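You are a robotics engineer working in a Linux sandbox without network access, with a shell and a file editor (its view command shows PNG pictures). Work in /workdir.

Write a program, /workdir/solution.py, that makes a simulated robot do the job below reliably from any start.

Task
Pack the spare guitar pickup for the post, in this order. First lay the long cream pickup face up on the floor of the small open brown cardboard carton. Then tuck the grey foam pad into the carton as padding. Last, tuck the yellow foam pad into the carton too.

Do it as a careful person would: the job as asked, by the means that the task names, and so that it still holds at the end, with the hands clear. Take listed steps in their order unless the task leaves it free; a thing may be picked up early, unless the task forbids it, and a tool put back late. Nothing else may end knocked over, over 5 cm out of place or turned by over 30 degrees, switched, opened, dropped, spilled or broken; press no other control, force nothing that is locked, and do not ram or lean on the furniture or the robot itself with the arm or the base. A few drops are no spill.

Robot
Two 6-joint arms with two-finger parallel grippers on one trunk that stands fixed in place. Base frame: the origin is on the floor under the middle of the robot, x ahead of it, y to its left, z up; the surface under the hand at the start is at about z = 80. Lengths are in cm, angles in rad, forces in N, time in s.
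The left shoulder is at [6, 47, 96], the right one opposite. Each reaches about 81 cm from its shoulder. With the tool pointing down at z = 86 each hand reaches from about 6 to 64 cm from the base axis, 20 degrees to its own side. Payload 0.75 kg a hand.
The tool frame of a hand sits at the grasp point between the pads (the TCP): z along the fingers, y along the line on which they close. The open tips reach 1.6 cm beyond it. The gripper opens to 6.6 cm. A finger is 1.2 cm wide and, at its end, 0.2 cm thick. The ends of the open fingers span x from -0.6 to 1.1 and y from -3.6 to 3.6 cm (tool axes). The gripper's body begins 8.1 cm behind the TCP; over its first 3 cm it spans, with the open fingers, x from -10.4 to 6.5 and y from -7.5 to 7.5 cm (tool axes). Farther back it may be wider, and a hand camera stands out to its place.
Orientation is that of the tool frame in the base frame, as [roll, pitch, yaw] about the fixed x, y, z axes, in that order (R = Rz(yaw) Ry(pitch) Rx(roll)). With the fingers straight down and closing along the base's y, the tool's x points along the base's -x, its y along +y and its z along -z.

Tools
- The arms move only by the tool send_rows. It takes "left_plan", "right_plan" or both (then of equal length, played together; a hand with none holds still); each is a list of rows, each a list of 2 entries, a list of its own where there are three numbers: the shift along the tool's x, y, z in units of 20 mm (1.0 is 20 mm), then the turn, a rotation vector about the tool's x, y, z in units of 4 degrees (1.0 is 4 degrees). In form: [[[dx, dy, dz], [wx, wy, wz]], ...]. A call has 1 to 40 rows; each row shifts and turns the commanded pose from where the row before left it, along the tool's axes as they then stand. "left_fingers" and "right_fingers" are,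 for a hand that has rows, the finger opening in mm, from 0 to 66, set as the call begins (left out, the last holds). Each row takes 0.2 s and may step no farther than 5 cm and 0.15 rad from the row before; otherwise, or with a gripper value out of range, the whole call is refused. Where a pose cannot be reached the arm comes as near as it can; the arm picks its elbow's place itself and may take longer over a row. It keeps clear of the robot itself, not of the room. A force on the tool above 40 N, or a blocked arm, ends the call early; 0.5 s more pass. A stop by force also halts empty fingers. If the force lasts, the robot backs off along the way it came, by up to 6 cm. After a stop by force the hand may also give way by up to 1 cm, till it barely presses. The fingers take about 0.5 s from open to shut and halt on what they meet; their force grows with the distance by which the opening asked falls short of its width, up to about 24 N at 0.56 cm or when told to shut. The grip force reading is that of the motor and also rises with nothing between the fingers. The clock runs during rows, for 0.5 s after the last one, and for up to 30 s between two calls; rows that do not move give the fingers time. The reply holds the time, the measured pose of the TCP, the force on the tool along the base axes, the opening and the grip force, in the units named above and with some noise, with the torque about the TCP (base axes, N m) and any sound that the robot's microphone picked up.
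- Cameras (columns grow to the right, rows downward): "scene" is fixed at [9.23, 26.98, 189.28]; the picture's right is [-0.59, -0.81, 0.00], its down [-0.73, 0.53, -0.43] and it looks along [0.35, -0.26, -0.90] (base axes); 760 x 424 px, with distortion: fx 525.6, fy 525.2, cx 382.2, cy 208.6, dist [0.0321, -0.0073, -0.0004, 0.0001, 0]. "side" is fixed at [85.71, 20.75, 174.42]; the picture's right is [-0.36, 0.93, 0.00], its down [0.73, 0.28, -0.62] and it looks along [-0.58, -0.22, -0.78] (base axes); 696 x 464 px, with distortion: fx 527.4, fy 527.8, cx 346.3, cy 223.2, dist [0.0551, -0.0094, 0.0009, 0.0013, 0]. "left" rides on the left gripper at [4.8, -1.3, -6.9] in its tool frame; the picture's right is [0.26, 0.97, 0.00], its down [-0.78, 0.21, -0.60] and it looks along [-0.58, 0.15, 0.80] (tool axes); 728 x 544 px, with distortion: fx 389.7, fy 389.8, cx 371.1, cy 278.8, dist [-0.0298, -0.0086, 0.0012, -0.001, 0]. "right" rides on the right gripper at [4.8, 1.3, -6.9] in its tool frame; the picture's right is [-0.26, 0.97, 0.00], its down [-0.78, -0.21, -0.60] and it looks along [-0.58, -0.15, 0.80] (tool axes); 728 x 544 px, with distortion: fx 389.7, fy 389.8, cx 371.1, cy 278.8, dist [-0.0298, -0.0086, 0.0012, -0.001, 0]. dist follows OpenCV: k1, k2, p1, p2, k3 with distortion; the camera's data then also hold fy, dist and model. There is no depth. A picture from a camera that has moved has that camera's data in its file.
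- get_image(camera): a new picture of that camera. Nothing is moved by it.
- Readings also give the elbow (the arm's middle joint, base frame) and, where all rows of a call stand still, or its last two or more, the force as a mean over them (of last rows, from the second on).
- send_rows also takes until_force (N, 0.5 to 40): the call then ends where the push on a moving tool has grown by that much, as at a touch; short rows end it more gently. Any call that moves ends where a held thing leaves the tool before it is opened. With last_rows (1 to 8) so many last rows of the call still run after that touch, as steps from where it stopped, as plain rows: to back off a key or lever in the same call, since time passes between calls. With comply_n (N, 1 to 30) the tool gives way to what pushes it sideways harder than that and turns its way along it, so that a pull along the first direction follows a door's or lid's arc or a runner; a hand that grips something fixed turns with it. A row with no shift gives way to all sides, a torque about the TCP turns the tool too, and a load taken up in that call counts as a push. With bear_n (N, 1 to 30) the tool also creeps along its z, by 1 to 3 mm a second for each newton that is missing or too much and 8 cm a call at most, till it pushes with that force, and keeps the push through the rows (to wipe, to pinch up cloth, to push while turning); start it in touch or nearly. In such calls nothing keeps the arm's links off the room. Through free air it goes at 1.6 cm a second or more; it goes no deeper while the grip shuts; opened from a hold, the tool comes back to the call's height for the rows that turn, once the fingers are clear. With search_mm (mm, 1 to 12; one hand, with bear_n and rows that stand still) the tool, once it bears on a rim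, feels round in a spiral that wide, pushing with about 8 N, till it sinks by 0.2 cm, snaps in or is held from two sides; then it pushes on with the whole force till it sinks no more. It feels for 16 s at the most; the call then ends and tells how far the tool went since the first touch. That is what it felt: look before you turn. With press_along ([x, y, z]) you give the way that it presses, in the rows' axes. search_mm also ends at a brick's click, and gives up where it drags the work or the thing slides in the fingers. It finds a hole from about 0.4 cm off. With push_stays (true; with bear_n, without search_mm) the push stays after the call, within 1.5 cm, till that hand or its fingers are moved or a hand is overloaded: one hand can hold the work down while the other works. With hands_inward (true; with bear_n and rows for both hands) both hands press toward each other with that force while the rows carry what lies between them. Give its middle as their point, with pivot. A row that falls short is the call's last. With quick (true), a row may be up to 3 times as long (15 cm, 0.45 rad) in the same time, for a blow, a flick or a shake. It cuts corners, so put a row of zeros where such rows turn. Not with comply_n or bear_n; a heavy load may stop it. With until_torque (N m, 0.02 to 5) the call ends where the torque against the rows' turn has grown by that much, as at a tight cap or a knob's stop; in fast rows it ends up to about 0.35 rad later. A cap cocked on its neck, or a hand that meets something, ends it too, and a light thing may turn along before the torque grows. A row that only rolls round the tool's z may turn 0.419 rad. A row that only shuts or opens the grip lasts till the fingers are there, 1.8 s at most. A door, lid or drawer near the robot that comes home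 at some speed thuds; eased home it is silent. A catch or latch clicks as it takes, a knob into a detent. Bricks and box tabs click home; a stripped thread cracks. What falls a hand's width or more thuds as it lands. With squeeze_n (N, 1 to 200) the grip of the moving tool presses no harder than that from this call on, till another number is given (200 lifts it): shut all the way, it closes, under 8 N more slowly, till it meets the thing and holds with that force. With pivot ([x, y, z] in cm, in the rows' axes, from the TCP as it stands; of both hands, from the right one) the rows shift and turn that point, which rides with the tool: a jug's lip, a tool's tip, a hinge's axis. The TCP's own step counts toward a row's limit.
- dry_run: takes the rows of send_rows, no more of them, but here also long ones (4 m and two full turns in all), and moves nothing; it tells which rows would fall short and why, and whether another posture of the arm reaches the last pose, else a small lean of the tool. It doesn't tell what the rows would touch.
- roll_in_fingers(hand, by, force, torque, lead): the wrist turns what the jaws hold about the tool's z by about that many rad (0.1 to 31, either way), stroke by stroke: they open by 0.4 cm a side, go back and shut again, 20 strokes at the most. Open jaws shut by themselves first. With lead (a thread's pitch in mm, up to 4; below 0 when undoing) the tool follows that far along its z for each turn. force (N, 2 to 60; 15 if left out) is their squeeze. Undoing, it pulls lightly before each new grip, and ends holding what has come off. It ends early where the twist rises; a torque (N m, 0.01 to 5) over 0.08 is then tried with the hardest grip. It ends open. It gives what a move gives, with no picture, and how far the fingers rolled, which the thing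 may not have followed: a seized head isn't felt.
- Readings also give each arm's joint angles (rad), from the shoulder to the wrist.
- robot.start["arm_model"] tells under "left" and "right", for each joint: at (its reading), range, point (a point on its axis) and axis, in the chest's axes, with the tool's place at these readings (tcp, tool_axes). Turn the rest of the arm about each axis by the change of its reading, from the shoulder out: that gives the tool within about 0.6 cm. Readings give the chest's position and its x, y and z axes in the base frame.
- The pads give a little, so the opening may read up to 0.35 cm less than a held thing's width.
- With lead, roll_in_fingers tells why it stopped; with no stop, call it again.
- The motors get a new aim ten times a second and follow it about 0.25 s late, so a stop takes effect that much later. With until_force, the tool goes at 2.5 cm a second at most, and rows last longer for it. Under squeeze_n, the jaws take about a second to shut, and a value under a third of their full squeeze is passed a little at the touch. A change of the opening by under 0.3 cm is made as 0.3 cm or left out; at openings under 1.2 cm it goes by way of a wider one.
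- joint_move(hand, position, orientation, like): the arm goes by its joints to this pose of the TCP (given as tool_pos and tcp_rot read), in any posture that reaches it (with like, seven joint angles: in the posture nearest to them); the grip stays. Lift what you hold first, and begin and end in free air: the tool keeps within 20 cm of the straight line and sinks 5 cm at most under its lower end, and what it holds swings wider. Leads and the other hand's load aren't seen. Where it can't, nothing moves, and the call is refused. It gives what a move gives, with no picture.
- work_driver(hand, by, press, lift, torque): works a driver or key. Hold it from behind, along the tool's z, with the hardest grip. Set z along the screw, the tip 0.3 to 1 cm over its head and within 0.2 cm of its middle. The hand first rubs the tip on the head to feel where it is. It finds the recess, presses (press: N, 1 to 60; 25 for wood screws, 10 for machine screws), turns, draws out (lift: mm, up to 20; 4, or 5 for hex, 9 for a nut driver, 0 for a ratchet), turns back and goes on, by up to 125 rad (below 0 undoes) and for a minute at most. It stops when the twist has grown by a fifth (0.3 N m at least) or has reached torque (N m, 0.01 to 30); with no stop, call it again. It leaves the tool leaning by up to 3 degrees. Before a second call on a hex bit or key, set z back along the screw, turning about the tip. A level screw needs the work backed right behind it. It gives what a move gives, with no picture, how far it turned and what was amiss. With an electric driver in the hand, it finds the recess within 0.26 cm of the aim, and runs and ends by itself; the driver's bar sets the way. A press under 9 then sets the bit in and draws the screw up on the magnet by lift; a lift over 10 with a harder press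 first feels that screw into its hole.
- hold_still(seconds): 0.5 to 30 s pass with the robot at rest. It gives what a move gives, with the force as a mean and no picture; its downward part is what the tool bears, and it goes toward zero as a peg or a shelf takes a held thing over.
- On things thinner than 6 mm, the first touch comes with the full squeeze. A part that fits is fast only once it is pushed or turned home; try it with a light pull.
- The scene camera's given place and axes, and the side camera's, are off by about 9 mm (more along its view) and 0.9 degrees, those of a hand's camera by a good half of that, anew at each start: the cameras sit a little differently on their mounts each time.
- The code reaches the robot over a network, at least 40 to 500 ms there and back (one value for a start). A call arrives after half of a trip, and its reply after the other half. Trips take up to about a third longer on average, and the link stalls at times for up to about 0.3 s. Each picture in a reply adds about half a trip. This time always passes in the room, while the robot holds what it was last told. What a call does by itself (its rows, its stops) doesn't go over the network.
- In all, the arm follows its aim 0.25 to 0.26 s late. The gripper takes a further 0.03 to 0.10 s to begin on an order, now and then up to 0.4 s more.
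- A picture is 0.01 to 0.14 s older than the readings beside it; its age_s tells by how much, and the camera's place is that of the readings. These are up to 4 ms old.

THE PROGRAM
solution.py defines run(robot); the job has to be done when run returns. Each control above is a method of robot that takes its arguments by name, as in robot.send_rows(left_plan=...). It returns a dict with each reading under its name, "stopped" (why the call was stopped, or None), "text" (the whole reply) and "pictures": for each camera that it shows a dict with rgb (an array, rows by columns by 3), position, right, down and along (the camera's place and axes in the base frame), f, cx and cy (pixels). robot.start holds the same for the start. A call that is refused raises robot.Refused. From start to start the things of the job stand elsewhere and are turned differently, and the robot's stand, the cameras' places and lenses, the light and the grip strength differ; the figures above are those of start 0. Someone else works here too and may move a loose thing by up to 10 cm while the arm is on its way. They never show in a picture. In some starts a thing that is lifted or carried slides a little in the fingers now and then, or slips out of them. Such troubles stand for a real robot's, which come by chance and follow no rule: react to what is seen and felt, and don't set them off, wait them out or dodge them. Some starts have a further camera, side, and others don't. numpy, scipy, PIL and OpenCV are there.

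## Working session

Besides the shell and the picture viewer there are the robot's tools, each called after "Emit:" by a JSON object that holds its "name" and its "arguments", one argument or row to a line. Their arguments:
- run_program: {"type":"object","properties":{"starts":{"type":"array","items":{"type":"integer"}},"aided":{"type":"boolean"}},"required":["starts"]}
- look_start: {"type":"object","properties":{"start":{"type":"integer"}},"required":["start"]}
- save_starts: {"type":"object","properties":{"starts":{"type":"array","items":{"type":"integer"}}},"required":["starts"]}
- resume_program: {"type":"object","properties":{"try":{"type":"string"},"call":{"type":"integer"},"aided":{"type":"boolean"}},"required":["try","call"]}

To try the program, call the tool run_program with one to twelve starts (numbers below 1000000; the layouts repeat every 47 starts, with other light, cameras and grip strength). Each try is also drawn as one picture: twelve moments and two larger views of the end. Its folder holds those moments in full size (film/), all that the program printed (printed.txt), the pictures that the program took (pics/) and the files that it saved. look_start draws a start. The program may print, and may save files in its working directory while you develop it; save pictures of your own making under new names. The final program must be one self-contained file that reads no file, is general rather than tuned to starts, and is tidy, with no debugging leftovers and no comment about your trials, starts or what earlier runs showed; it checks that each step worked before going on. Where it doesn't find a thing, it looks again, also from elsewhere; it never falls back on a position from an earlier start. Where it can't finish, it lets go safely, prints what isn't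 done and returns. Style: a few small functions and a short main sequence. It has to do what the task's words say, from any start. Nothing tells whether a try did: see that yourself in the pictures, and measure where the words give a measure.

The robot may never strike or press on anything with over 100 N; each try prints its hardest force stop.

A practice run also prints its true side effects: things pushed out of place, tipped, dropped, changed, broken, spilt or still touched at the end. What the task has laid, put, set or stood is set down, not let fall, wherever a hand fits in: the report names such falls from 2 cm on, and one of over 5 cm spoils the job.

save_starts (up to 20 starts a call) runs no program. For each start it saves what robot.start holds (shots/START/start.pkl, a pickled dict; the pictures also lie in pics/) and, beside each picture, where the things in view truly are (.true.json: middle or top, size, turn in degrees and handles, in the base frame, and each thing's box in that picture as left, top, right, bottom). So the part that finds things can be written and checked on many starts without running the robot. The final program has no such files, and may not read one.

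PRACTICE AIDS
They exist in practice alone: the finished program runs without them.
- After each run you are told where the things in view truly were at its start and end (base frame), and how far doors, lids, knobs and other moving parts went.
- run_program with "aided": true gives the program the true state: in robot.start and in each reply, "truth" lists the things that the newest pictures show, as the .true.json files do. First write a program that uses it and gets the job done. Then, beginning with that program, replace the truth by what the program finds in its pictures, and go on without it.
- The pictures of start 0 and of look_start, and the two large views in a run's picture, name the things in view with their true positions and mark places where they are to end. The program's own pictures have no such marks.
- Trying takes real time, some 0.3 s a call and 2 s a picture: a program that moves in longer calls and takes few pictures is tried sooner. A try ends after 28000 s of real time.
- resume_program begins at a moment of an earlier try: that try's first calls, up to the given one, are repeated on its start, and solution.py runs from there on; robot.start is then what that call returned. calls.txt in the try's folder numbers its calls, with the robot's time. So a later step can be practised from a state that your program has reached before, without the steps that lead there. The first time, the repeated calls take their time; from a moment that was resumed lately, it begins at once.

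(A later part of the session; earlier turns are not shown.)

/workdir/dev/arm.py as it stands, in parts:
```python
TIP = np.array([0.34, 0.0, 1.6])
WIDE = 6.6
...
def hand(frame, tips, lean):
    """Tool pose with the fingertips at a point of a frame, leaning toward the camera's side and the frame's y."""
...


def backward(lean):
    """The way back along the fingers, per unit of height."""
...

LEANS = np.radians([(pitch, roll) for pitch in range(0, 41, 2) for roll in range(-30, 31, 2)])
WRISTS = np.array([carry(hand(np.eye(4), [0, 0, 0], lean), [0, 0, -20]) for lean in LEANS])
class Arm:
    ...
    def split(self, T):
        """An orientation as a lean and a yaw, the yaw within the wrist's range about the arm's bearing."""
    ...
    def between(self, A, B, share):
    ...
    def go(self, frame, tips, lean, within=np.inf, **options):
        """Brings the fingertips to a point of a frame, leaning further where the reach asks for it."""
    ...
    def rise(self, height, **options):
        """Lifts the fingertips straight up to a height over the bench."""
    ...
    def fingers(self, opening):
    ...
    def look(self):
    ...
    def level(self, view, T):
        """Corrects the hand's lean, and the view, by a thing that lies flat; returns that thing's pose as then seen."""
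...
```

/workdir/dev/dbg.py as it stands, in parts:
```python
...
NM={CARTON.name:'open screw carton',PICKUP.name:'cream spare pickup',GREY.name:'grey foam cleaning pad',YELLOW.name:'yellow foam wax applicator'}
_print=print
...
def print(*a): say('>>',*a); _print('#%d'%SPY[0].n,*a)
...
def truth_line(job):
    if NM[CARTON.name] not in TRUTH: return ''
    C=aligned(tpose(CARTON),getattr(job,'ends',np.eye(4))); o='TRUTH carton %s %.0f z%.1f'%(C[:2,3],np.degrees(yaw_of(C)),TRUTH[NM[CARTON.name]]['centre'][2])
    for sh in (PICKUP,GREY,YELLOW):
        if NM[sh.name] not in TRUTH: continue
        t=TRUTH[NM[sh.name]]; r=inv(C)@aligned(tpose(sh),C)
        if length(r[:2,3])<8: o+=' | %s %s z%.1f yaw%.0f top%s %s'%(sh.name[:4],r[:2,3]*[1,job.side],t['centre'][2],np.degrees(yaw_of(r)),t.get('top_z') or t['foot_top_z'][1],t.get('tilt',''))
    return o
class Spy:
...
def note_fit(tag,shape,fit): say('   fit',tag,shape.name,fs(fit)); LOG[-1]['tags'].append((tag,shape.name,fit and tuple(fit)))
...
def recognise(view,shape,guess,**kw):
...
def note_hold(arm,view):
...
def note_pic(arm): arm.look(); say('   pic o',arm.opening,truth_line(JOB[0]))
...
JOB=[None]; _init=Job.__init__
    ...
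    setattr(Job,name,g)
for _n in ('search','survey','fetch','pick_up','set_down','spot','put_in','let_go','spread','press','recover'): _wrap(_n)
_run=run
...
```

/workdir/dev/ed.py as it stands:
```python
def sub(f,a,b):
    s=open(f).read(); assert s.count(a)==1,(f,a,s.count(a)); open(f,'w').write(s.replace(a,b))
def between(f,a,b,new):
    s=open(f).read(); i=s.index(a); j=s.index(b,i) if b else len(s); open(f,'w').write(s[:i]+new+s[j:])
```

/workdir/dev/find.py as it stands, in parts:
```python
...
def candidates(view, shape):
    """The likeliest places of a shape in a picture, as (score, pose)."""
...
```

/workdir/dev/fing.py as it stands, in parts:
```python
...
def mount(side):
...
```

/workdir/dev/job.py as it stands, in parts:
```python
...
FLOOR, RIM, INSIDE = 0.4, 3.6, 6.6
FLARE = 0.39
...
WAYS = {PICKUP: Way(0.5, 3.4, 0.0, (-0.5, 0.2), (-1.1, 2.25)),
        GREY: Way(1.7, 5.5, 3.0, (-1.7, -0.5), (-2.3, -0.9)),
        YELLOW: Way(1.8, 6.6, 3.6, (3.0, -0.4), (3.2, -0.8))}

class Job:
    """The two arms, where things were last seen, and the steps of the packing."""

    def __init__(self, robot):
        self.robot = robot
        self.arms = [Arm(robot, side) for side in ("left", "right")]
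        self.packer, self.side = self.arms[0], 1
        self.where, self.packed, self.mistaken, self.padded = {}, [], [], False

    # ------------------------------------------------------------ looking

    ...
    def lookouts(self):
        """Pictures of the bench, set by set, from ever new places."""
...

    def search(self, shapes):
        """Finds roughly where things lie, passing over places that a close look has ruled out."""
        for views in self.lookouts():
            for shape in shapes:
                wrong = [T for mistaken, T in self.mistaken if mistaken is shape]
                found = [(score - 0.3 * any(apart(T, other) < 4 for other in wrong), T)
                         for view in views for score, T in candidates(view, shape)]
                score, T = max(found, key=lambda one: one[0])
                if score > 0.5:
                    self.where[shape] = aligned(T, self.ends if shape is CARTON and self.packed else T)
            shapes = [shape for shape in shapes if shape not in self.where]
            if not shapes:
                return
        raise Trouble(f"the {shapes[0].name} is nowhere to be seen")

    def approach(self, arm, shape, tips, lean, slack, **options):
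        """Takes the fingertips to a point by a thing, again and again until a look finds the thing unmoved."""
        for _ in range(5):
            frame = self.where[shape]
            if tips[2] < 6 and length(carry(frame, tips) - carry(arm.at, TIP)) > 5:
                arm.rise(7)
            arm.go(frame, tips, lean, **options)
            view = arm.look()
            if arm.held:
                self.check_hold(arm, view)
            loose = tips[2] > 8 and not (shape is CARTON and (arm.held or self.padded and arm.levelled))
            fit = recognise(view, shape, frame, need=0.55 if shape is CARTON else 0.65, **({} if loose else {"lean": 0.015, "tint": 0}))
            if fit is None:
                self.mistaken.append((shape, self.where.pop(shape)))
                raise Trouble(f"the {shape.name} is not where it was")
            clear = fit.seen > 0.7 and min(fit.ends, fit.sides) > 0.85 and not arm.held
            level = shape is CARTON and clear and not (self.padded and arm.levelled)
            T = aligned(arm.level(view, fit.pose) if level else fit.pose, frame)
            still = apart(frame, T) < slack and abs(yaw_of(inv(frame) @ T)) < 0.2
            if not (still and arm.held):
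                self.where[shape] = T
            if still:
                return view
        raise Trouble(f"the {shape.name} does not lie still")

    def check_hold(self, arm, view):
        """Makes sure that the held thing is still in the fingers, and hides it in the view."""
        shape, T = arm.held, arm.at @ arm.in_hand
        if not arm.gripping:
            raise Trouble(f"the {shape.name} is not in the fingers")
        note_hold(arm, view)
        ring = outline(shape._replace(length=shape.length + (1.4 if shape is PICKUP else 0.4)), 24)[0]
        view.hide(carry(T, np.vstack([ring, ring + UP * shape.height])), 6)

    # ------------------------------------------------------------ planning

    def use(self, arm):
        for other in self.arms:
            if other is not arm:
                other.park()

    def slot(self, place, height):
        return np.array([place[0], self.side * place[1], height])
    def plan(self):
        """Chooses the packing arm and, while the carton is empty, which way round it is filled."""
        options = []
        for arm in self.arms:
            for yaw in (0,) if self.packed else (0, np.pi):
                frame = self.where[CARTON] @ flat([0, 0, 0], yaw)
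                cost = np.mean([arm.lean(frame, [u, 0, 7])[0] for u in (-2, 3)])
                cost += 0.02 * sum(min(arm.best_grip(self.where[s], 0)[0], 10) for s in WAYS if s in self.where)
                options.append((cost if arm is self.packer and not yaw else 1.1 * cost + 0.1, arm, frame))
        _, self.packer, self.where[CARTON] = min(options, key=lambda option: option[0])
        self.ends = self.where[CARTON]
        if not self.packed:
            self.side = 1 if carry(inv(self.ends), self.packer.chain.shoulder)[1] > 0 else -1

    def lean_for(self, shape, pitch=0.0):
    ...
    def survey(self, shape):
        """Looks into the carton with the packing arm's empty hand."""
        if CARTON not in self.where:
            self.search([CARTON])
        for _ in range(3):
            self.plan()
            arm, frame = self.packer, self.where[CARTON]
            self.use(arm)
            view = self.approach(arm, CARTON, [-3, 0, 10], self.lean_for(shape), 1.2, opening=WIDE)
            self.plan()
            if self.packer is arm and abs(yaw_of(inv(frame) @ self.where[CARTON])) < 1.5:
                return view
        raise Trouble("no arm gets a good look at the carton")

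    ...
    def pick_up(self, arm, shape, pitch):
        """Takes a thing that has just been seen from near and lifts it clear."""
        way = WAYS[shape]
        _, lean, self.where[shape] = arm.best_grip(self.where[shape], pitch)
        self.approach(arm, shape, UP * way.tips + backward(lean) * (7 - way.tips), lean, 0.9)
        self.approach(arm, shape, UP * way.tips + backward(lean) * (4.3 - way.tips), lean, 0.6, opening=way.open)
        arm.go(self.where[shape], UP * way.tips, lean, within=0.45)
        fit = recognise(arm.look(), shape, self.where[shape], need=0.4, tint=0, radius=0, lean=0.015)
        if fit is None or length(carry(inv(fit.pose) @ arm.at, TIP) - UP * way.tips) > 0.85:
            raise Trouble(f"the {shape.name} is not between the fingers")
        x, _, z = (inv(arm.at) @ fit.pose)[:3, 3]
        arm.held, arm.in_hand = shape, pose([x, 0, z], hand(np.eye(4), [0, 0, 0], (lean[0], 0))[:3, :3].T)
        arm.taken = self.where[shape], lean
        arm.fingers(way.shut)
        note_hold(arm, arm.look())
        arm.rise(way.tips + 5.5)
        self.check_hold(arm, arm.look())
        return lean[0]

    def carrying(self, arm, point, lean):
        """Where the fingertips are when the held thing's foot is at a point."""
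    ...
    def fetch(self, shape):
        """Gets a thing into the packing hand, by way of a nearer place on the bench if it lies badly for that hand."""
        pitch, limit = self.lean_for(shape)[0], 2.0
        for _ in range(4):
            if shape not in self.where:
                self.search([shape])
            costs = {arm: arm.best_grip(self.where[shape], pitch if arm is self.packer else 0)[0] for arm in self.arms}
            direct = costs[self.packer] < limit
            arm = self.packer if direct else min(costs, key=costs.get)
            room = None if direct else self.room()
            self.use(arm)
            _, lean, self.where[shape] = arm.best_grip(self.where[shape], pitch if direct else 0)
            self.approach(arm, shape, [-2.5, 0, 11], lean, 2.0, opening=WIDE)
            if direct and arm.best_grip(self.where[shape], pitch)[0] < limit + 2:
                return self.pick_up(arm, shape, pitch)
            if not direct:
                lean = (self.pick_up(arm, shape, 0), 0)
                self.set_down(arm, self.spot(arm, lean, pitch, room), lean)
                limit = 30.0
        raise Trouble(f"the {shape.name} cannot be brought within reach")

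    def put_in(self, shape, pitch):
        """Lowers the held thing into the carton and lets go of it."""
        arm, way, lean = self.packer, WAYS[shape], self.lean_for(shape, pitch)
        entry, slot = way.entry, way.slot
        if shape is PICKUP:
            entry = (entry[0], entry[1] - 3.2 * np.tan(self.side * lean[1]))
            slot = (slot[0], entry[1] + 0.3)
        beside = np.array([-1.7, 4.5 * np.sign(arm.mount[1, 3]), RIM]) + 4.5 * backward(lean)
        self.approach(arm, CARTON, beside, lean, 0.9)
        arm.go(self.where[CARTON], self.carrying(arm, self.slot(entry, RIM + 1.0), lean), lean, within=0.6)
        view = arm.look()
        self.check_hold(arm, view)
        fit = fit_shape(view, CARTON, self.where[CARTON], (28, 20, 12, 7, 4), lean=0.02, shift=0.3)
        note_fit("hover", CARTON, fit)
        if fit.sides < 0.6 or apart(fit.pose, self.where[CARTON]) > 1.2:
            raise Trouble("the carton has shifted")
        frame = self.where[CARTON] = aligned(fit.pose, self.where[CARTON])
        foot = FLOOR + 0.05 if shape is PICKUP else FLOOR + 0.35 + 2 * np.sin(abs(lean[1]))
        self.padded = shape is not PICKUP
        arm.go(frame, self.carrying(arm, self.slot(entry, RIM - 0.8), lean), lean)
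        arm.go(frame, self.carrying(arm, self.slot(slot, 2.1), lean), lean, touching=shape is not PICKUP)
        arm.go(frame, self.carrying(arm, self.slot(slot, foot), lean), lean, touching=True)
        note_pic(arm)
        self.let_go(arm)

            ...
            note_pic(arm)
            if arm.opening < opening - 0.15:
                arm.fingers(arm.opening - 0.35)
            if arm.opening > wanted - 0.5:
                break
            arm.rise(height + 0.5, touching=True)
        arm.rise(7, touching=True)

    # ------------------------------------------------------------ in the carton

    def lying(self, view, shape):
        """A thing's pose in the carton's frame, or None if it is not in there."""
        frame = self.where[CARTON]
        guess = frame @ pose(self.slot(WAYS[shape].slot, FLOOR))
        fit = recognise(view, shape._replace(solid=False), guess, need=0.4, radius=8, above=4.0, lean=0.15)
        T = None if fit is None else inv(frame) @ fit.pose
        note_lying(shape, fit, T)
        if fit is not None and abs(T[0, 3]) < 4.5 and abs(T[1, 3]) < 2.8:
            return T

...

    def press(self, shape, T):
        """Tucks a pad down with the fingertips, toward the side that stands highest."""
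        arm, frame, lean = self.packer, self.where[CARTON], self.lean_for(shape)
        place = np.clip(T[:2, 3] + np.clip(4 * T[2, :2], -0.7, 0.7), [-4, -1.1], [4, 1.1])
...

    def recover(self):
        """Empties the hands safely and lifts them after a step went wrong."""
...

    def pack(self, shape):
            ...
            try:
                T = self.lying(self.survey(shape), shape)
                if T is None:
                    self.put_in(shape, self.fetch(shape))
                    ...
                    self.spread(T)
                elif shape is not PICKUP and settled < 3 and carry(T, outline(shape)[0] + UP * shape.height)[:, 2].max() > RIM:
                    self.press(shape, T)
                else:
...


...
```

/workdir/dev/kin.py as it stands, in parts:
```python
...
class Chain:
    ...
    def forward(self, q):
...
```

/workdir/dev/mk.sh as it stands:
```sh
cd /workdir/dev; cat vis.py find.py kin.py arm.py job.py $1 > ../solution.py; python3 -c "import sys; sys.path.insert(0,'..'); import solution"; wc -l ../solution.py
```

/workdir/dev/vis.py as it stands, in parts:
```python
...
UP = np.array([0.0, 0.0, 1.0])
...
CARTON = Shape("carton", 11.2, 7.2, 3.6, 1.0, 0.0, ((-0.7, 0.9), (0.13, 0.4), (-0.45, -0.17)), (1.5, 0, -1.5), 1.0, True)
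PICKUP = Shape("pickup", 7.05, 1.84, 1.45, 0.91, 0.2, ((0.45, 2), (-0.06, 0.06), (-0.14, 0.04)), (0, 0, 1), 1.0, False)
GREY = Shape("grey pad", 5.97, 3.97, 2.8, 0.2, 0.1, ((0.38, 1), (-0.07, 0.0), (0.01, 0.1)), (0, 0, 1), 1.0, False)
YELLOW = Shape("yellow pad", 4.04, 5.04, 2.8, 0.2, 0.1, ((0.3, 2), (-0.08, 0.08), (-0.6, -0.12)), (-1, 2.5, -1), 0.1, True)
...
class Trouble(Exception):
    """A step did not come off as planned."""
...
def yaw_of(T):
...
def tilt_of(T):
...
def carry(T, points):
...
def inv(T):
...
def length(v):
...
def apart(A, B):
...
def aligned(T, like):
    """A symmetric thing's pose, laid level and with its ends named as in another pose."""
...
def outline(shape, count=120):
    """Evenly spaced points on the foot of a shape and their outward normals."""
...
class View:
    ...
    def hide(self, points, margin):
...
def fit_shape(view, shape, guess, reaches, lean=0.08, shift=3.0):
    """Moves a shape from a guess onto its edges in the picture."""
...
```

```bash
cd /workdir/dev; cat > res.py <<'E'

def resumed(robot,run,n,start):
    """Job rebuilt from the log of a run at its last look before call n."""
    S=_pk.load(open(f'/workdir/shots/{start}/start.pkl','rb')); now=dict(robot.start)
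    sp=Spy(robot); sp.start={**S,**{k:v for k,v in now.items() if k!='pictures'}}; sp.start['arm_model']=S['arm_model']; sp.n=n
    job=Job(sp); L=[l for l in _pk.load(open(f'/workdir/runs/{run}/log.pkl','rb')) if l['n']<=n][-1]
    arm=[a for a in job.arms if a.side==L['side']][0]; job.packer=arm; job.side=L['jside']
    for a in job.arms: a.parked=a is not arm
    arm.mount=L['mount']; arm.calibrated=arm.levelled=True
    import re
    d=[re.search(r'droop \[(.*?)\]',l).group(1) for l in open(f'/workdir/runs/{run}/log.txt') if 'droop' in l and int(l.split()[0][1:])<=n][-1]
    arm.droop=np.radians([float(x) for x in d.split()])
    SH={s.name:s for s in (CARTON,PICKUP,GREY,YELLOW)}
    job.where={SH[k]:T for k,T in L['where'].items()}; job.ends=job.where[CARTON]; job.packed=[PICKUP,GREY]; job.padded=True
    arm.held=L['held'] and SH[L['held']]; arm.in_hand=L['in_hand']
    M=[m for m in _pk.load(open(f'/workdir/runs/{run}/moves.pkl','rb')) if m[0]==arm.side]
    m=min(M,key=lambda m:length(m[5]-arm.joints)); arm.command=arm.chain.forward(m[4])[0]
    return job,arm
def show(tag,arm):
    arm.look(); t=truth_line(JOB[0]); _print(tag,'tip',(carry(inv(JOB[0].where[CARTON])@arm.at,TIP)*[1,JOB[0].side,1]),'o',arm.opening,t[6:t.index('|')],t[t.index('| yell'):] if '| yell' in t else '')
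    return TRUTH[NM[YELLOW.name]]['top_z']
E
cat > x1.py <<'E'
def run(robot):
    job,arm=resumed(robot,'008_start4',133,4)
    job.survey(YELLOW); show('start',arm)
    for (u,v,z,du,dv,o) in [(3.0,-0.7,1.5,0,0,2.4),(2.2,-0.2,1.5,0,0,2.4),(2.4,0.8,1.5,0,0,0),(2.4,0.9,1.5,0,-.8,0),(2.2,1.2,1.5,.6,-1.0,0)]:
        f=job.where[CARTON]; lean=job.lean_for(YELLOW)
        arm.go(f,job.slot((u,v),6.5),lean,opening=o); arm.go(f,job.slot((u,v),4.6),lean)
        arm.go(f,job.slot((u+du,v+dv),z),lean,touching=True); show(' down',arm)
        arm.rise(7); job.survey(YELLOW)
        if show(str((u,v,z,du,dv,o)),arm)<83.7: break
    open('log.txt','w').write('\n'.join(LINES))
E
sh mk.sh "dbg.py res.py x1.py"
```

```text
951 ../solution.py
```

Emit:
{"name": "resume_program", "arguments": {
  "try": "008_start4",
  "call": 133,
  "aided": true
}}

```text
start 4: the program ran to its end; ended at 199 s after 19 calls; force stops 0; side effects: none; picture: runs/009_start4/film.png
truly, at the start (base frame, cm): cream spare pickup middle [30.5, -1.5, 80.7], turned -141.0 degrees; screw box top [47.9, 15.5, 80.4], turned -65.0 degrees; grey foam cleaning pad middle [30.4, 26.8, 81.4]; open screw carton middle [47.9, 15.5, 81.8], turned -65.0 degrees; yellow foam wax applicator middle [46.7, -13.9, 81.4]; nine volt battery middle [31.5, 15.9, 80.8], turned -90.0 degrees; white index card middle [58.0, -14.0, 80.0], turned -90.0 degrees; maple finish sample middle [62.0, -28.0, 80.6], turned -86.0 degrees; red test probe middle [64.5, 10.0, 80.6], turned -90.0 degrees; third tuning peg middle [59.8, 31.7, 83.3], turned to 0.0 degrees (shut 0.0, open 360.0); third string post middle [62.9, 31.7, 85.7], turned to 0.0 degrees (shut 0.0, open 360.0)
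truly, at the end (base frame, cm): cream spare pickup middle [45.7, 15.7, 81.1], turned -66.0 degrees; screw box top [48.2, 15.6, 80.4], turned -64.0 degrees; grey foam cleaning pad middle [48.1, 18.1, 81.8]; open screw carton middle [48.2, 15.6, 81.8], turned -64.0 degrees; yellow foam wax applicator middle [50.2, 13.4, 81.8]; nine volt battery middle [31.5, 15.9, 80.8], turned -90.0 degrees; third tuning peg middle [59.8, 31.7, 83.3], turned to 0.0 degrees (shut 0.0, open 360.0); black test probe middle [64.5, 18.0, 80.6], turned -90.0 degrees; third string post middle [62.9, 31.7, 85.7], turned to 0.0 degrees (shut 0.0, open 360.0); red test probe middle [64.5, 10.0, 80.6], turned -90.0 degrees; second tuning peg middle [59.8, 35.1, 83.3], turned to 0.0 degrees (shut 0.0, open 360.0); second string post middle [62.9, 35.1, 85.7], turned to 0.0 degrees (shut 0.0, open 360.0); sixth string post middle [67.1, 31.7, 85.7], turned to -0.0 degrees (shut 0.0, open 360.0); first tuning peg middle [59.8, 38.5, 83.3], turned to 0.0 degrees (shut 0.0, open 360.0); sixth tuning peg middle [70.2, 31.7, 83.3], turned to -0.0 degrees (shut 0.0, open 360.0); fifth tuning peg middle [70.2, 35.1, 83.3], turned to -0.0 degrees (shut 0.0, open 360.0)
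truly, parts that move: third tuning peg turns from 0 (shut) to 360 (open) degrees: 0 at the start, 0 to 0 on the way, 0 at the end; third string post turns from 0 (shut) to 360 (open) degrees: 0 at the start, 0 to 0 on the way, 0 at the end; first tuning peg turns from 0 (shut) to 360 (open) degrees: 0 at the start, 0 to 0 on the way, 0 at the end; second tuning peg turns from 0 (shut) to 360 (open) degrees: 0 at the start, 0 to 0 on the way, 0 at the end; first string post turns from 0 (shut) to 360 (open) degrees: 0 at the start, 0 to 0 on the way, 0 at the end; second string post turns from 0 (shut) to 360 (open) degrees: 0 at the start, 0 to 0 on the way, 0 at the end; ink pad lid turns from 0 (shut) to 115 (open) degrees: -0 at the start, -0 to -0 on the way, -0 at the end; sixth string post turns from 0 (shut) to 360 (open) degrees: -0 at the start, -0 to -0 on the way, -0 at the end
start tip [-3.35  0.61  9.3 ] o 6.59 carton [48.1 15.6] -64 z81.8  | yell [ 2.95 -0.57] z82.5 yaw-1 top84.6 
 down tip [ 3.31 -0.8   2.37] o 2.38 carton [48.1 15.6] -64 z81.8  | yell [ 3.08 -0.61] z81.7 yaw-2 top83.7 
(3.0, -0.7, 1.5, 0, 0, 2.4) tip [-3.02 -0.13 10.67] o 6.57 carton [48.1 15.7] -64 z81.8  | yell [ 3.12 -0.7 ] z82.5 yaw2 top84.6 
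 down tip [ 2.39 -0.13  2.25] o 2.39 carton [48.1 15.6] -64 z81.8  | yell [ 3.08 -0.84] z81.6 yaw-2 top83.1 
(2.2, -0.2, 1.5, 0, 0, 2.4) tip [-3.02  0.19 10.1 ] o 6.57 carton [48.2 15.6] -64 z81.8  | yell [ 2.85 -0.83] z81.8 yaw1 top83.3
```

```bash
cd /workdir/runs/008_start16; cat printed.txt; grep -v "  [lr] to" log.txt | cut -c1-210 | sed -n 1,90p
```

```text
#26 Trying again: the right arm stopped: stopped in row 6 (right hand): the held thing left the tool; the commanded pose is now the measured one
#85 Trying again: the carton is not where it was
#114 Trying again: the carton is nowhere to be seen
#135 Trying again: the carton is nowhere to be seen
#156 Trying again: the carton is nowhere to be seen
#177 Trying again: the carton is nowhere to be seen
#198 Trying again: the carton is nowhere to be seen
#219 Trying again: the carton is nowhere to be seen
#240 Trying again: the carton is nowhere to be seen
#261 Trying again: the carton is nowhere to be seen
#261 Not done: the grey pad is not in the carton
end t436 right TRUTH carton [54.6 -2. ] 101 z81.8 | pick [-0.88  2.31] z81.1 yaw-0 top81.9 0
#0 t0 == search 
#11 t22    where {'carton': array([54.5, -2. ]), 'pickup': array([ 39.75, -18.25]), 'grey pad': array([ 43.5 , -10.25]), 'yellow pad': array([ 33.75, -25.75])}
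#11 t22 == survey pickup
#13 t28    fit rec carton [54.83 -1.67 80.13] yaw 103 tilt 1.5 e1.00 s0.92 seen0.73 col0.46
#13 t28    fit rec pickup None
#13 t28    lying pickup None droop [1.17 0.39 0.  ] TRUTH carton [54.8 -1.7] 103 z81.8
#13 t28 == fetch pickup
#15 t33    fit rec pickup [ 39.74 -17.73  80.09] yaw -14 tilt 1.2 e1.00 s1.00 seen0.84 col0.98
#15 t33 == pick_up right pickup 
#17 t35    fit rec pickup [ 39.87 -17.78  80.02] yaw -14 tilt 2.0 e1.00 s1.00 seen1.00 col0.98
#19 t37    fit rec pickup [ 39.91 -17.81  80.09] yaw -14 tilt 2.3 e1.00 s0.99 seen1.00 col0.95
#21 t39    fit rec pickup [ 40.17 -17.97  80.  ] yaw -14 tilt 1.1 e1.00 s1.00 seen0.97 col0.65
#23 t40    hold pickup [-0.3   0.14  0.22] [ 3.  3. -2.] e1.00 s0.93 col0.60 in_hand [0.45 0.   2.22] true [ 0.01 -0.12  1.59] 0
#25 t42    hold pickup [-0.32  0.14  0.1 ] [ 3.  4. -2.] e0.95 s0.86 col0.61 in_hand [0.45 0.   2.22] true [ 0.1  -0.18  1.8 ] 2
#25 t42 == put_in pickup 
#26 t45 TEXT clock: 44.9
left_tool_pos: [23.89, 49.96, 101.55]
left_tcp_rot: [-3.137, 0.012, 2.693]
left_ft_force: [0.7, -0.3, 1.0]
left_ft_torque: [-0.02, -0.01, 0.02]
left_opening: 6.6
left_gripper_force: 0.0
left_joint angles: [-0.176, -0.595, 0.0, 2.255, 0.01, 1.477, -0.627]
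left_elbow: [-5.69, 44.9, 124.2]
right_tool_pos: [42.44, -15.06, 88.93]
right_tcp_rot: [-3.11, 0.35, -2.831]
right_ft_force: [3.1, 4.
#26 t45 >> Trying again: the right arm stopped: stopped in row 6 (right hand): the held thing left the tool; the commanded pose is now the measured one
#26 t45 == recover
#27 t46 == survey pickup
#29 t50    fit rec carton [54.69 -1.27 79.98] yaw 103 tilt 0.2 e1.00 s0.96 seen0.66 col0.41
#29 t50    fit rec pickup None
#29 t50    lying pickup None droop [1.17 0.39 0.  ] TRUTH carton [54.8 -1.7] 103 z81.8
#29 t50 == fetch pickup
#31 t54    fit rec pickup [ 40.55 -16.38  80.33] yaw 13 tilt 1.2 e1.00 s1.00 seen0.70 col0.98
#33 t56    fit rec pickup [ 40.52 -16.34  80.29] yaw 13 tilt 2.0 e1.00 s0.99 seen0.94 col0.99
#33 t56 == pick_up right pickup 
#35 t58    fit rec pickup [ 40.51 -16.36  80.35] yaw 12 tilt 2.9 e1.00 s0.99 seen1.00 col0.96
#37 t60    fit rec pickup [ 40.62 -16.4   80.29] yaw 12 tilt 2.5 e1.00 s0.98 seen1.00 col0.87
#39 t62    fit rec pickup [ 41.01 -16.47  80.03] yaw 13 tilt 0.4 e1.00 s1.00 seen1.00 col0.29
#41 t63    hold pickup [-0.32  0.16  0.28] [ 3.  3. -2.] e1.00 s0.96 col0.28 in_hand [0.45 0.   2.46] true [ 0.19 -0.15  1.77] 0
#43 t65    hold pickup [-0.53 -0.26 -0.01] [-15.  -2.  -0.] e0.64 s0.67 col0.36 in_hand [0.45 0.   2.46] true [ 0.3  -0.16  1.95] 1
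#43 t65 == put_in pickup 
#45 t70    hold pickup [-0.07 -0.01 -0.25] [ 0.  2. -1.] e1.00 s1.00 col0.98 in_hand [0.45 0.   2.46] true [0.49 0.05 2.  ] 15
#45 t70    fit rec carton [55.   -1.08 79.89] yaw 103 tilt 0.2 e0.92 s1.00 seen0.40 col0.74
#49 t75    hold pickup [-0.08 -0.   -0.25] [ 0.  2. -1.] e1.00 s1.00 col0.96 in_hand [0.45 0.   2.46] true [0.45 0.01 2.05] 16
#49 t75    fit hover carton [54.69 -1.5  80.11] yaw 103 tilt 1.1 e0.00 s0.98 seen0.40
#53 t80    pic o 1.68 TRUTH carton [54.8 -1.8] 103 z81.8 | pick [-0.99 -0.28] z81.5 yaw0 top82.7 14
#53 t80 == let_go right
#55 t83    pic o 2.38 TRUTH carton [54.8 -1.8] 102 z81.8 | pick [-0.98 -0.3 ] z81.1 yaw2 top81.9 0
#56 t87 == survey pickup
#58 t88    fit rec carton [54.42 -1.63 80.01] yaw 102 tilt 0.9 e1.00 s1.00 seen0.62 col0.62
#58 t88    fit rec pickup [54.92 -2.66 80.59] yaw 104 tilt 2.7 e1.00 s1.00 seen0.70 col1.00
#58 t88    lying pickup (array([-1.11, -0.28,  0.58]), array([-0., -3.,  2.])) droop [1.17 0.39 0.  ] TRUTH carton [54.5 -2. ] 101 z81.8 | pick [-1.   -0.42] z81.1 yaw2 top81.9 0
#58 t88 == spread 
#63 t96    pic o 3.15 TRUTH carton [54.6 -2. ] 101 z81.8 | pick [-0.88  2.31] z81.2 yaw-0 top81.9 1
#65 t100 == survey pickup
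#67 t101    fit rec carton [54.39 -1.83 80.21] yaw 102 tilt 0.4 e1.00 s1.00 seen0.68 col0.50
#67 t101    fit rec pickup [52.33 -3.08 80.59] yaw 102 tilt 2.3 e1.00 s1.00 seen0.82 col0.82
#67 t101    lying pickup (array([-0.81,  2.27,  0.39]), array([ 0., -2.,  0.])) droop [1.17 0.39 0.  ] TRUTH carton [54.6 -2. ] 101 z81.8 | pick [-0.88  2.31] z81.1 yaw-0 top81.9 0
#67 t101 == survey grey pad
#69 t103    fit rec carton [54.37 -1.88 80.19] yaw 102 tilt 0.7 e1.00 s1.00 seen0.67 col0.81
#69 t103    fit rec grey pad None
#69 t103    lying grey pad None droop [1.17 0.39 0.  ] TRUTH carton [54.6 -2. ] 101 z81.8 | pick [-0.88  2.31] z81.1 yaw-0 top81.9 0
#69 t103 == fetch grey pad
#71 t105    fit rec grey pad [43.52 -9.74 80.07] yaw 70 tilt 1.4 e1.00 s1.00 seen1.00 col1.00
#71 t105 == pick_up right grey pad 
#73 t108    fit rec grey pad [43.62 -9.8  80.06] yaw 70 tilt 1.0 e1.00 s1.00 seen1.00 col1.00
#75 t109    fit rec grey pad [43.69 -9.82 80.05] yaw 70 tilt 1.6 e1.00 s0.97 seen1.00 col0.97
#77 t111    fit rec grey pad [43.73 -9.82 80.02] yaw 70 tilt 2.1 e0.98 s0.92 seen0.93 col0.91
#79 t112    hold grey pad [ 0.1  -0.01 -0.16] [ 2. -3.  1.] e0.85 s0.64 col0.68 in_hand [0.91 0.   3.17] true [ 0.66 -0.09  1.87] 
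#81 t115    hold grey pad [-0.28  0.15  0.07] [ 0. -1. -0.] e0.73 s0.59 col0.59 in_hand [0.91 0.   3.17] true [ 0.63 -0.11  1.91] 
#81 t115 == put_in grey pad 
#83 t117    hold grey pad [ 0.36 -0.05 -0.35] [ 1. -3.  0.] e0.91 s0.60 col0.91 in_hand [0.91 0.   3.17] true [0.63 0.03 1.9 ] 
#83 t117    fit rec carton [54.02 -3.18 79.09] yaw -168 tilt 0.2 e0.92 s0.60 seen0.23 col0.90
#85 t122    hold grey pad [ 0.03  0.02 -0.17] [ 2. -2.  1.] e0.59 s0.50 col0.44 in_hand [0.91 0.   3.17] true [ 0.42 -0.08  1.94] 
#85 t122    fit rec carton None
#85 t122 >> Trying again: the carton is not where it was
#85 t122 == recover
#86 t124 == set_down right  
#92 t136 == survey grey pad
#92 t136 == search 
#114 t176 >> Trying again: the carton is nowhere to be seen
#114 t176 == recover
#114 t176 == survey grey pad
#114 t176 == search 
#135 t213 >> Trying again: the carton is nowhere to be seen
#135 t213 == recover
#135 t213 == survey grey pad
#135 t213 == search 
```

```bash
cd /workdir/dev; python3 pics.py 3 0.62 008_start16 13 45 49 69 83 85
```

```text
(no output)
```

View /tmp/m1.png

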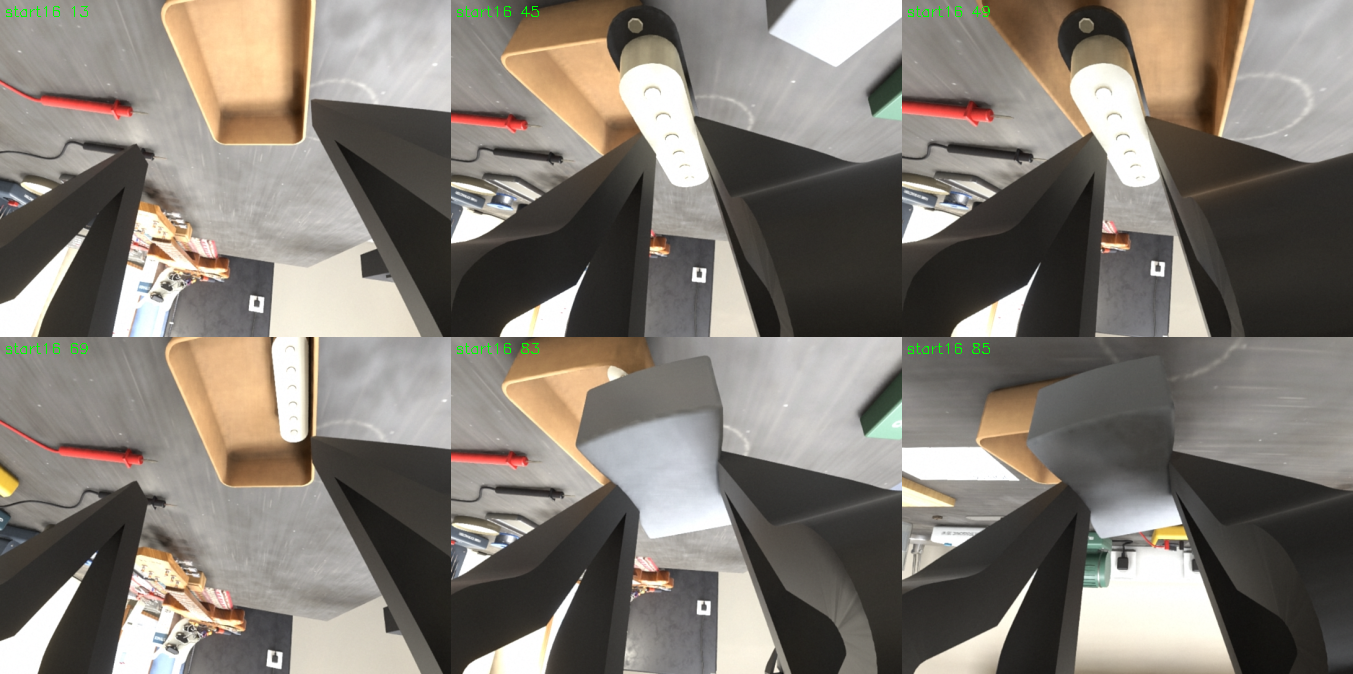

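```bash
cd /workdir/dev; mkdir -p old/v8; cp vis.py find.py kin.py arm.py job.py dbg.py old/v8/; cat > p1.py <<'E'
from ed import *
sub('arm.py','''LEANS = np''','''def vantage(lean, aside=0.0, distance=9.0):
    """Where the fingertips stand, from a thing on the bench, for the hand's camera to see all of it."""
    return 2 * UP + hand(np.eye(4), [0, 0, 0], lean)[:3, :3] @ [2.5, aside, -distance]


LEANS = np''')
between('job.py','    def search(self, shapes)','    def check_hold','''    def search(self, shapes):
        """Finds roughly where things lie, passing over places that a close look has ruled out."""
        for views in self.lookouts():
            for shape in shapes:
                wrong = [T for mistaken, T in self.mistaken if mistaken is shape]
                known = shape is CARTON and self.carton is not None
                found = [(score + 0.3 * (apart(T, self.carton) < 14 if known else -any(apart(T, other) < 4 for other in wrong)), T)
                         for view in views for score, T in candidates(view, shape)]
                score, T = max(found, key=lambda one: one[0])
                if score > 0.5:
                    self.where[shape] = aligned(T, self.carton if known else T)
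            shapes = [shape for shape in shapes if shape not in self.where]
            if not shapes:
                return
        raise Trouble(f"the {shapes[0].name} is nowhere to be seen")

    def approach(self, arm, shape, tips, lean, slack, **options):
        """Takes the fingertips to a point by a thing, again and again until a look finds the thing unmoved."""
        wide = tips[2] > 7.2
        for _ in range(5):
            frame = self.where[shape]
            if tips[2] < 6 and length(carry(frame, tips) - carry(arm.at, TIP)) > 5:
                arm.rise(7)
            arm.go(frame, tips, lean, **options)
            view = self.look(arm)
            loose = wide and not (shape is CARTON and (arm.held or self.padded and arm.levelled))
            fit = recognise(view, shape, frame, need=0.55 if shape is CARTON else 0.65, **({} if loose else {"lean": 0.015, "tint": 0}))
            if fit is None:
                if wide and not arm.held:
                    self.mistaken.append((shape, self.where.pop(shape)))
                raise Trouble(f"the {shape.name} is not where it was")
            clear = fit.seen > 0.7 and min(fit.ends, fit.sides) > 0.85
            T = self.where[shape] = aligned(arm.level(view, fit.pose) if shape is CARTON and loose and clear else fit.pose, frame)
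            if apart(frame, T) < slack and abs(yaw_of(inv(frame) @ T)) < 0.2:
                return view
        raise Trouble(f"the {shape.name} does not lie still")

''')
between('job.py','    def check_hold','    # ------------------------------------------------------------ planning','''    def look(self, arm):
        """A picture from a hand, with what it holds blanked out."""
        view = arm.look()
        if arm.held:
            shape, T = arm.held, arm.at @ arm.in_hand
            if not arm.gripping:
                raise Trouble(f"the {shape.name} is not in the fingers")
            note_hold(arm, view)
            ring = outline(shape._replace(length=shape.length + (1.4 if shape is PICKUP else 0.4)), 24)[0]
            view.hide(carry(T, np.vstack([ring, ring + UP * shape.height])), 6)
        return view

''')
sub('job.py','''        self.packer, self.side = self.arms[0], 1
        self.where, self.packed, self.mistaken, self.padded = {}, [], [], False''','''        self.packer, self.side, self.carton = self.arms[0], 1, None
        self.where, self.packed, self.mistaken, self.padded, self.brought = {}, [], [], False, set()''')
sub('job.py','''        self.ends = self.where[CARTON]
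        if not self.packed:
            self.side = 1 if carry(inv(self.ends), self.packer.chain.shoulder)[1] > 0 else -1''','''        if not self.packed:
            self.side = 1 if carry(inv(self.where[CARTON]), self.packer.chain.shoulder)[1] > 0 else -1''')
sub('job.py','''            view = self.approach(arm, CARTON, [-3, 0, 10], self.lean_for(shape), 1.2, opening=WIDE)
            self.plan()
''','''            lean = self.lean_for(shape)
            view = self.approach(arm, CARTON, vantage(lean), lean, 1.2, opening=WIDE)
            self.plan()
            self.carton = self.where[CARTON]
''')
sub('job.py','''self.approach(arm, shape, [-2.5, 0, 11], lean, 2.0, opening=WIDE)''','''self.approach(arm, shape, vantage(lean), lean, 2.0, opening=WIDE)''')
sub('job.py','''        self.check_hold(arm, arm.look())
        return lean[0]''','''        self.look(arm)
        return lean[0]''')
between('job.py','    def put_in','    # ------------------------------------------------------------ in the carton','''    def hover(self, arm, place, lean):
        """Brings the held thing to just over a place in the carton; False if the carton is not under it."""
        for height, slack in ((RIM + 2.2, 1.3), (RIM + 0.9, 0.6)):
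            frame = self.where[CARTON]
            arm.go(frame, self.carrying(arm, self.slot(place, height), lean), lean, within=height - RIM - 0.3)
            fit = fit_shape(self.look(arm), CARTON, frame, (28, 20, 12, 7, 4), lean=0.02, shift=0.3)
            note_fit("hover", CARTON, fit)
            if fit.sides < 0.6 or apart(fit.pose, frame) > slack:
                return False
            self.where[CARTON] = aligned(fit.pose, frame)
        return True

    def put_in(self, shape, pitch):
        """Lowers the held thing into the carton and lets go of it."""
        arm, (entry, slot) = self.packer, WAYS[shape][-2:]
        lean = self.lean_for(shape, pitch)
        if shape is PICKUP:
            entry = (entry[0], entry[1] - 3.2 * np.tan(self.side * lean[1]))
            slot = (slot[0], entry[1] + 0.3)
        self.brought.add(shape)
        if not self.hover(arm, entry, lean):
            self.approach(arm, CARTON, vantage(lean, 9 * np.sign(arm.mount[1, 3]), 12), lean, 1.2)
            if not self.hover(arm, entry, lean):
                raise Trouble("the carton has shifted")
        frame = self.where[CARTON]
        foot = FLOOR + 0.05 if shape is PICKUP else FLOOR + 0.35 + 2 * np.sin(abs(lean[1]))
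        self.padded = shape is not PICKUP
        arm.go(frame, self.carrying(arm, self.slot(entry, RIM - 0.8), lean), lean)
        arm.go(frame, self.carrying(arm, self.slot(slot, 2.1), lean), lean, touching=shape is not PICKUP)
        arm.go(frame, self.carrying(arm, self.slot(slot, foot), lean), lean, touching=True)
        note_pic(arm)
        self.let_go(arm, frame, lean)

    def let_go(self, arm, frame, lean):
        """Opens the fingers step by step on the way up, keeping them clear of the carton's walls."""
        wanted, arm.held = arm.held.width + 0.5, None
        for rise in (0.0, 0.5, 0.5, 0.5, 0.5, 0.5):
            tips = carry(inv(frame) @ arm.at, TIP) + rise * backward(lean)
            walls = INSIDE / 2 - 0.25 - np.tan(FLARE + np.array([-1, 1]) * lean[1]) * max(RIM - tips[2], 0)
            opening = max(min(wanted, walls.sum()), arm.opening)
            tips[1] = np.clip(tips[1], min(opening / 2 - walls[0], 0), max(walls[1] - opening / 2, 0))
            arm.go(frame, tips, lean, opening=opening, touching=True)
            note_pic(arm)
            if arm.opening < opening - 0.15:
                arm.fingers(arm.opening - 0.35)
            if arm.opening > wanted - 0.4:
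                break
        arm.rise(7, touching=True)

''')
sub('job.py','''        if fit is not None and abs(T[0, 3]) < 4.5 and abs(T[1, 3]) < 2.8:''','''        if fit is not None and abs(T[0, 3]) < 4.5 and abs(T[1, 3]) < 2.8 and tilt_of(T) < 0.7:''')
between('job.py','    def press','    def recover','''    def press(self, shape, T, count):
        """Tucks a pad down with the fingertips, next to the end of the pickup or where it stands highest."""
        arm, frame, lean = self.packer, self.where[CARTON], self.lean_for(shape)
        place = np.clip(T[:2, 3] + np.clip(4 * T[2, :2], -0.7, 0.7), [-4, -1.1], [4, 1.1])
        if shape is YELLOW and count < 3:
            place = self.slot(TUCKS[count], 0)[:2]
        arm.go(frame, [*place, 6.5], lean, opening=2.4)
        arm.go(frame, [*place, 4.5], lean)
        arm.go(frame, [*place, 1.5], lean, touching=True)
        note_pic(arm)
        arm.rise(7)

''')
sub('job.py','''

class Job:''','''TUCKS = ((2.2, -0.2), (1.9, -0.4), (2.4, 0.1))


class Job:''')
sub('job.py','''                T = self.lying(self.survey(shape), shape)
''','''                view = self.survey(shape)
                T = self.lying(view, shape) if shape in self.brought else None
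''')
sub('job.py','''settled < 3 and carry(T, outline(shape)[0] + UP * shape.height)[:, 2].max() > RIM:
                    self.press(shape, T)''','''settled < 4 and carry(T, outline(shape)[0] + UP * shape.height)[:, 2].max() > RIM:
                    self.press(shape, T, settled)''')
sub('dbg.py',"getattr(job,'ends',np.eye(4))","np.eye(4) if job.carton is None else job.carton")
sub('dbg.py',"'put_in','let_go'","'put_in','hover','let_go'")
sub('res.py',"job.ends=job.where[CARTON];","job.carton=job.where[CARTON];")
E
python3 p1.py; sh mk.sh dbg.py; python3 - <<'E'
import sys; sys.path.insert(0,'/workdir'); from solution import *
for l in [(0,0),(.5,0),(0,.3),(.6,.4)]: print(l,vantage(l),vantage(l,9,12), hand(np.eye(4),[0,0,0],l)[:3,2])
E
```

```text
938 ../solution.pyTraceback (most recent call last):
  File "<stdin>", line 2, in <module>
  File "/workdir/solution.py", line 862, in print
    def print(*a): say('>>',*a); _print('#%d'%SPY[0].n,*a)
                   ~~~^^^^^^^^^
  File "/workdir/solution.py", line 861, in say
    def say(*a): LINES.append('#%d t%.0f '%(SPY[0].n,SPY[0].clock)+' '.join(str(x) for x in a))
                                            ^^^^^^^^
AttributeError: 'NoneType' object has no attribute 'n'
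```

```bash
cd /workdir/dev; python3 - <<'E'
import sys; sys.path.insert(0,'/workdir'); import solution as S, numpy as np
for l in [(0,0),(.5,0),(0,.3),(.6,.4),(.7,.52)]: print(l,S.vantage(l),S.vantage(l,9,12),S.vantage(l,-9,12), S.hand(np.eye(4),[0,0,0],l)[:3,2])
E
python3 lay.py
```

```text
(0, 0) [-2.5  0.  11. ] [-2.5  9.  14. ] [-2.5 -9.  14. ] [ 0.  0. -1.]
(0.5, 0) [-6.51  0.    8.7 ] [-7.95  9.   11.33] [-7.95 -9.   11.33] [ 0.48  0.   -0.88]
(0, 0.3) [-2.5   2.66 10.6 ] [-2.5  12.14 10.8 ] [-2.5  -5.05 16.12] [ 0.   -0.3  -0.96]
(0.6, 0.4) [-7.15  2.34  7.54] [-8.84 11.6   6.32] [-8.84 -4.98 13.33] [ 0.56 -0.32 -0.76]
(0.7, 0.52) [-7.71  2.62  6.58] [-9.64 11.57  4.1 ] [-9.64 -4.05 13.04] [ 0.64 -0.38 -0.66]
 0 | c  47,-31   -   44/68 | p  29,-29   -   29/86 | g  33, -2 56/34 52/26 | y  46,-44   -   41/82
 1 | c  43,-13 70/17 50/62 | p  32,-20 71/23 38/41 | g  32, 23 35/45   -   | y  35,-30   -   34/16
 2 | c  45,-26   -   44/87 | p  34,-21   -   38/63 | g  40,  4 55/64 61/ 8 | y  53,-39   -   48/81
 3 | c  43, -6 64/22 55/81 | p  33,-20   -   38/43 | g  49, 21 50/78   -   | y  44,-19   -   47/88
 4 | c  48, 16 52/28   -   | p  30, -2 54/78 52/23 | g  30, 27 32/75   -   | y  47,-14   -   52/14
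 5 | c  42, -2 60/64 58/10 | p  26,-12 62/10 41/58 | g  39, 11 49/44 67/29 | y  36,-16 69/ 9 43/78
 6 | c  51, 13 56/81   -   | p  40,-10 67/27 51/47 | g  48, 30 45/36   -   | y  48,-12   -   55/26
 7 | c  47, -1 63/76 62/ 7 | p  38, -1 58/22 56/46 | g  39, 31 36/77   -   | y  42,-14 71/49 49/30
 8 | c  47, -2 64/62 61/20 | p  33,-20   -   38/ 7 | g  51, 16 54/41   -   | y  47,-14   -   53/81
 9 | c  46, -0 62/52 61/48 | p  26,  0 51/15 51/60 | g  45, 24 45/71   -   | y  33,-10 63/34 46/28
10 | c  43,-23   -   44/ 1 | p  28,-22 72/46 33/12 | g  46, -4 65/58 59/24 | y  34,-36   -   30/ 8
11 | c  48,-10 71/ 8 56/77 | p  34,-39   -   29/79 | g  37,  1 56/81 57/33 | y  44,-40   -   39/ 1
12 | c  41,-12 68/51 50/25 | p  29,-23   -   33/45 | g  35,  4 52/23 59/88 | y  32,-34   -   30/ 0
13 | c  46, -1 63/64 61/16 | p  36,-29   -   34/81 | g  48, 16 52/34   -   | y  39,-20   -   42/39
14 | c  44, 20 46/60   -   | p  40, -6 63/75 53/ 2 | g  48, 35 44/40   -   | y  46,-16   -   50/24
15 | c  46, -8 68/28 56/53 | p  27,-28   -   29/56 | g  43, 13 50/27 70/75 | y  46,-25   -   46/11
16 | c  55, -2 69/32 67/60 | p  40,-18   -   45/54 | g  44,-10 68/55 53/24 | y  34,-26   -   35/ 5
17 | c  50, -5 68/32 61/54 | p  27,-21 71/26 33/30 | g  46, 10 55/77 69/20 | y  35,-16 70/41 42/28
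18 | c  44, -9 68/ 3 54/76 | p  27,-18 68/82 36/45 | g  38, 20 42/ 6   -   | y  32,-25   -   34/30
19 | c  42,-22   -   44/48 | p  35,-37   -   31/59 | g  29, -8 59/87 46/33 | y  29,-46   -   23/42
20 | c  48, -2 64/84 61/ 1 | p  27,  2 50/72 53/60 | g  45, 39 40/32   -   | y  33,-11 64/43 45/76
21 | c  46, -1 62/15 61/66 | p  27,-20 70/13 34/44 | g  35,  3 53/76 58/40 | y  42,-13 70/ 1 49/77
22 | c  46,  6 57/27 67/71 | p  33, 12 44/27 65/89 | g  35, 32 32/78   -   | y  48, -6 68/18 59/66
23 | c  51,-10   -   58/ 7 | p  38, -9 64/78 50/ 8 | g  43, 12 51/23 70/78 | y  47,-31   -   44/61
24 | c  41,  0 58/45 59/62 | p  26,  6 46/56 56/10 | g  41, 11 50/87 68/12 | y  28,-14 65/50 39/ 4
25 | c  42, -1 60/86 58/11 | p  32,-18 69/14 39/77 | g  36, 28 36/ 0   -   | y  41,-16 72/56 47/47
26 | c  40,-15 71/62 47/14 | p  29,-22   -   34/59 | g  41, -1 60/56 58/18 | y  48,-45   -   42/53
27 | c  46,  4 58/48 65/33 | p  35, 13 44/21 67/44 | g  35, 34 32/12   -   | y  48,-13   -   54/ 9
28 | c  41, -5 63/65 55/ 9 | p  39,-24   -   41/72 | g  45,  8 55/29 67/71 | y  38,-32   -   35/32
29 | c  47,  2 61/22 64/61 | p  26,-23   -   32/ 6 | g  33, 19 39/66 71/ 0 | y  36,-29   -   35/62
30 | c  54,-13   -   59/42 | p  32,-17 69/47 40/17 | g  54,  5 64/61 71/27 | y  47,-35   -   43/54
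31 | c  53, 12 59/ 8   -   | p  41,  5 55/33 63/73 | g  47, 36 43/72   -   | y  45, -4 65/ 6 58/74
32 | c  49, -9 70/56 57/29 | p  32,-13 65/64 43/54 | g  38, 17 44/62 72/11 | y  42,-23   -   43/63
33 | c  42, 14 49/36 70/41 | p  26,  1 50/66 52/20 | g  39, 30 37/46   -   | y  31,-10 62/41 45/81
```

```bash
cd /workdir/dev; python3 - <<'E'
from ed import *
sub('arm.py','''    return 2 * UP + hand(np.eye(4), [0, 0, 0], lean)[:3, :3] @ [2.5, aside, -distance]
''','''    tips = 2 * UP + hand(np.eye(4), [0, 0, 0], lean)[:3, :3] @ [2.5, aside, -distance]
    return tips + backward(lean) * max(8.5 - tips[2], 0)
''')
sub('job.py','tips[2] > 7.2','tips[2] > 8')
E
cat > summ.py <<'E'
import sys,glob,re
for d in sorted(glob.glob(f'/workdir/runs/{sys.argv[1]}_*')):
    print('##',d.split('/')[-1])
    for l in open(d+'/log.txt'):
        if re.search(sys.argv[2],l): print('  ',re.sub(r'droop \[.*?\] |array|TRUTH ','',l.rstrip())[:int(sys.argv[3]) if len(sys.argv)>3 else 230])
E
sh mk.sh dbg.py
```

```text
939 ../solution.py
```

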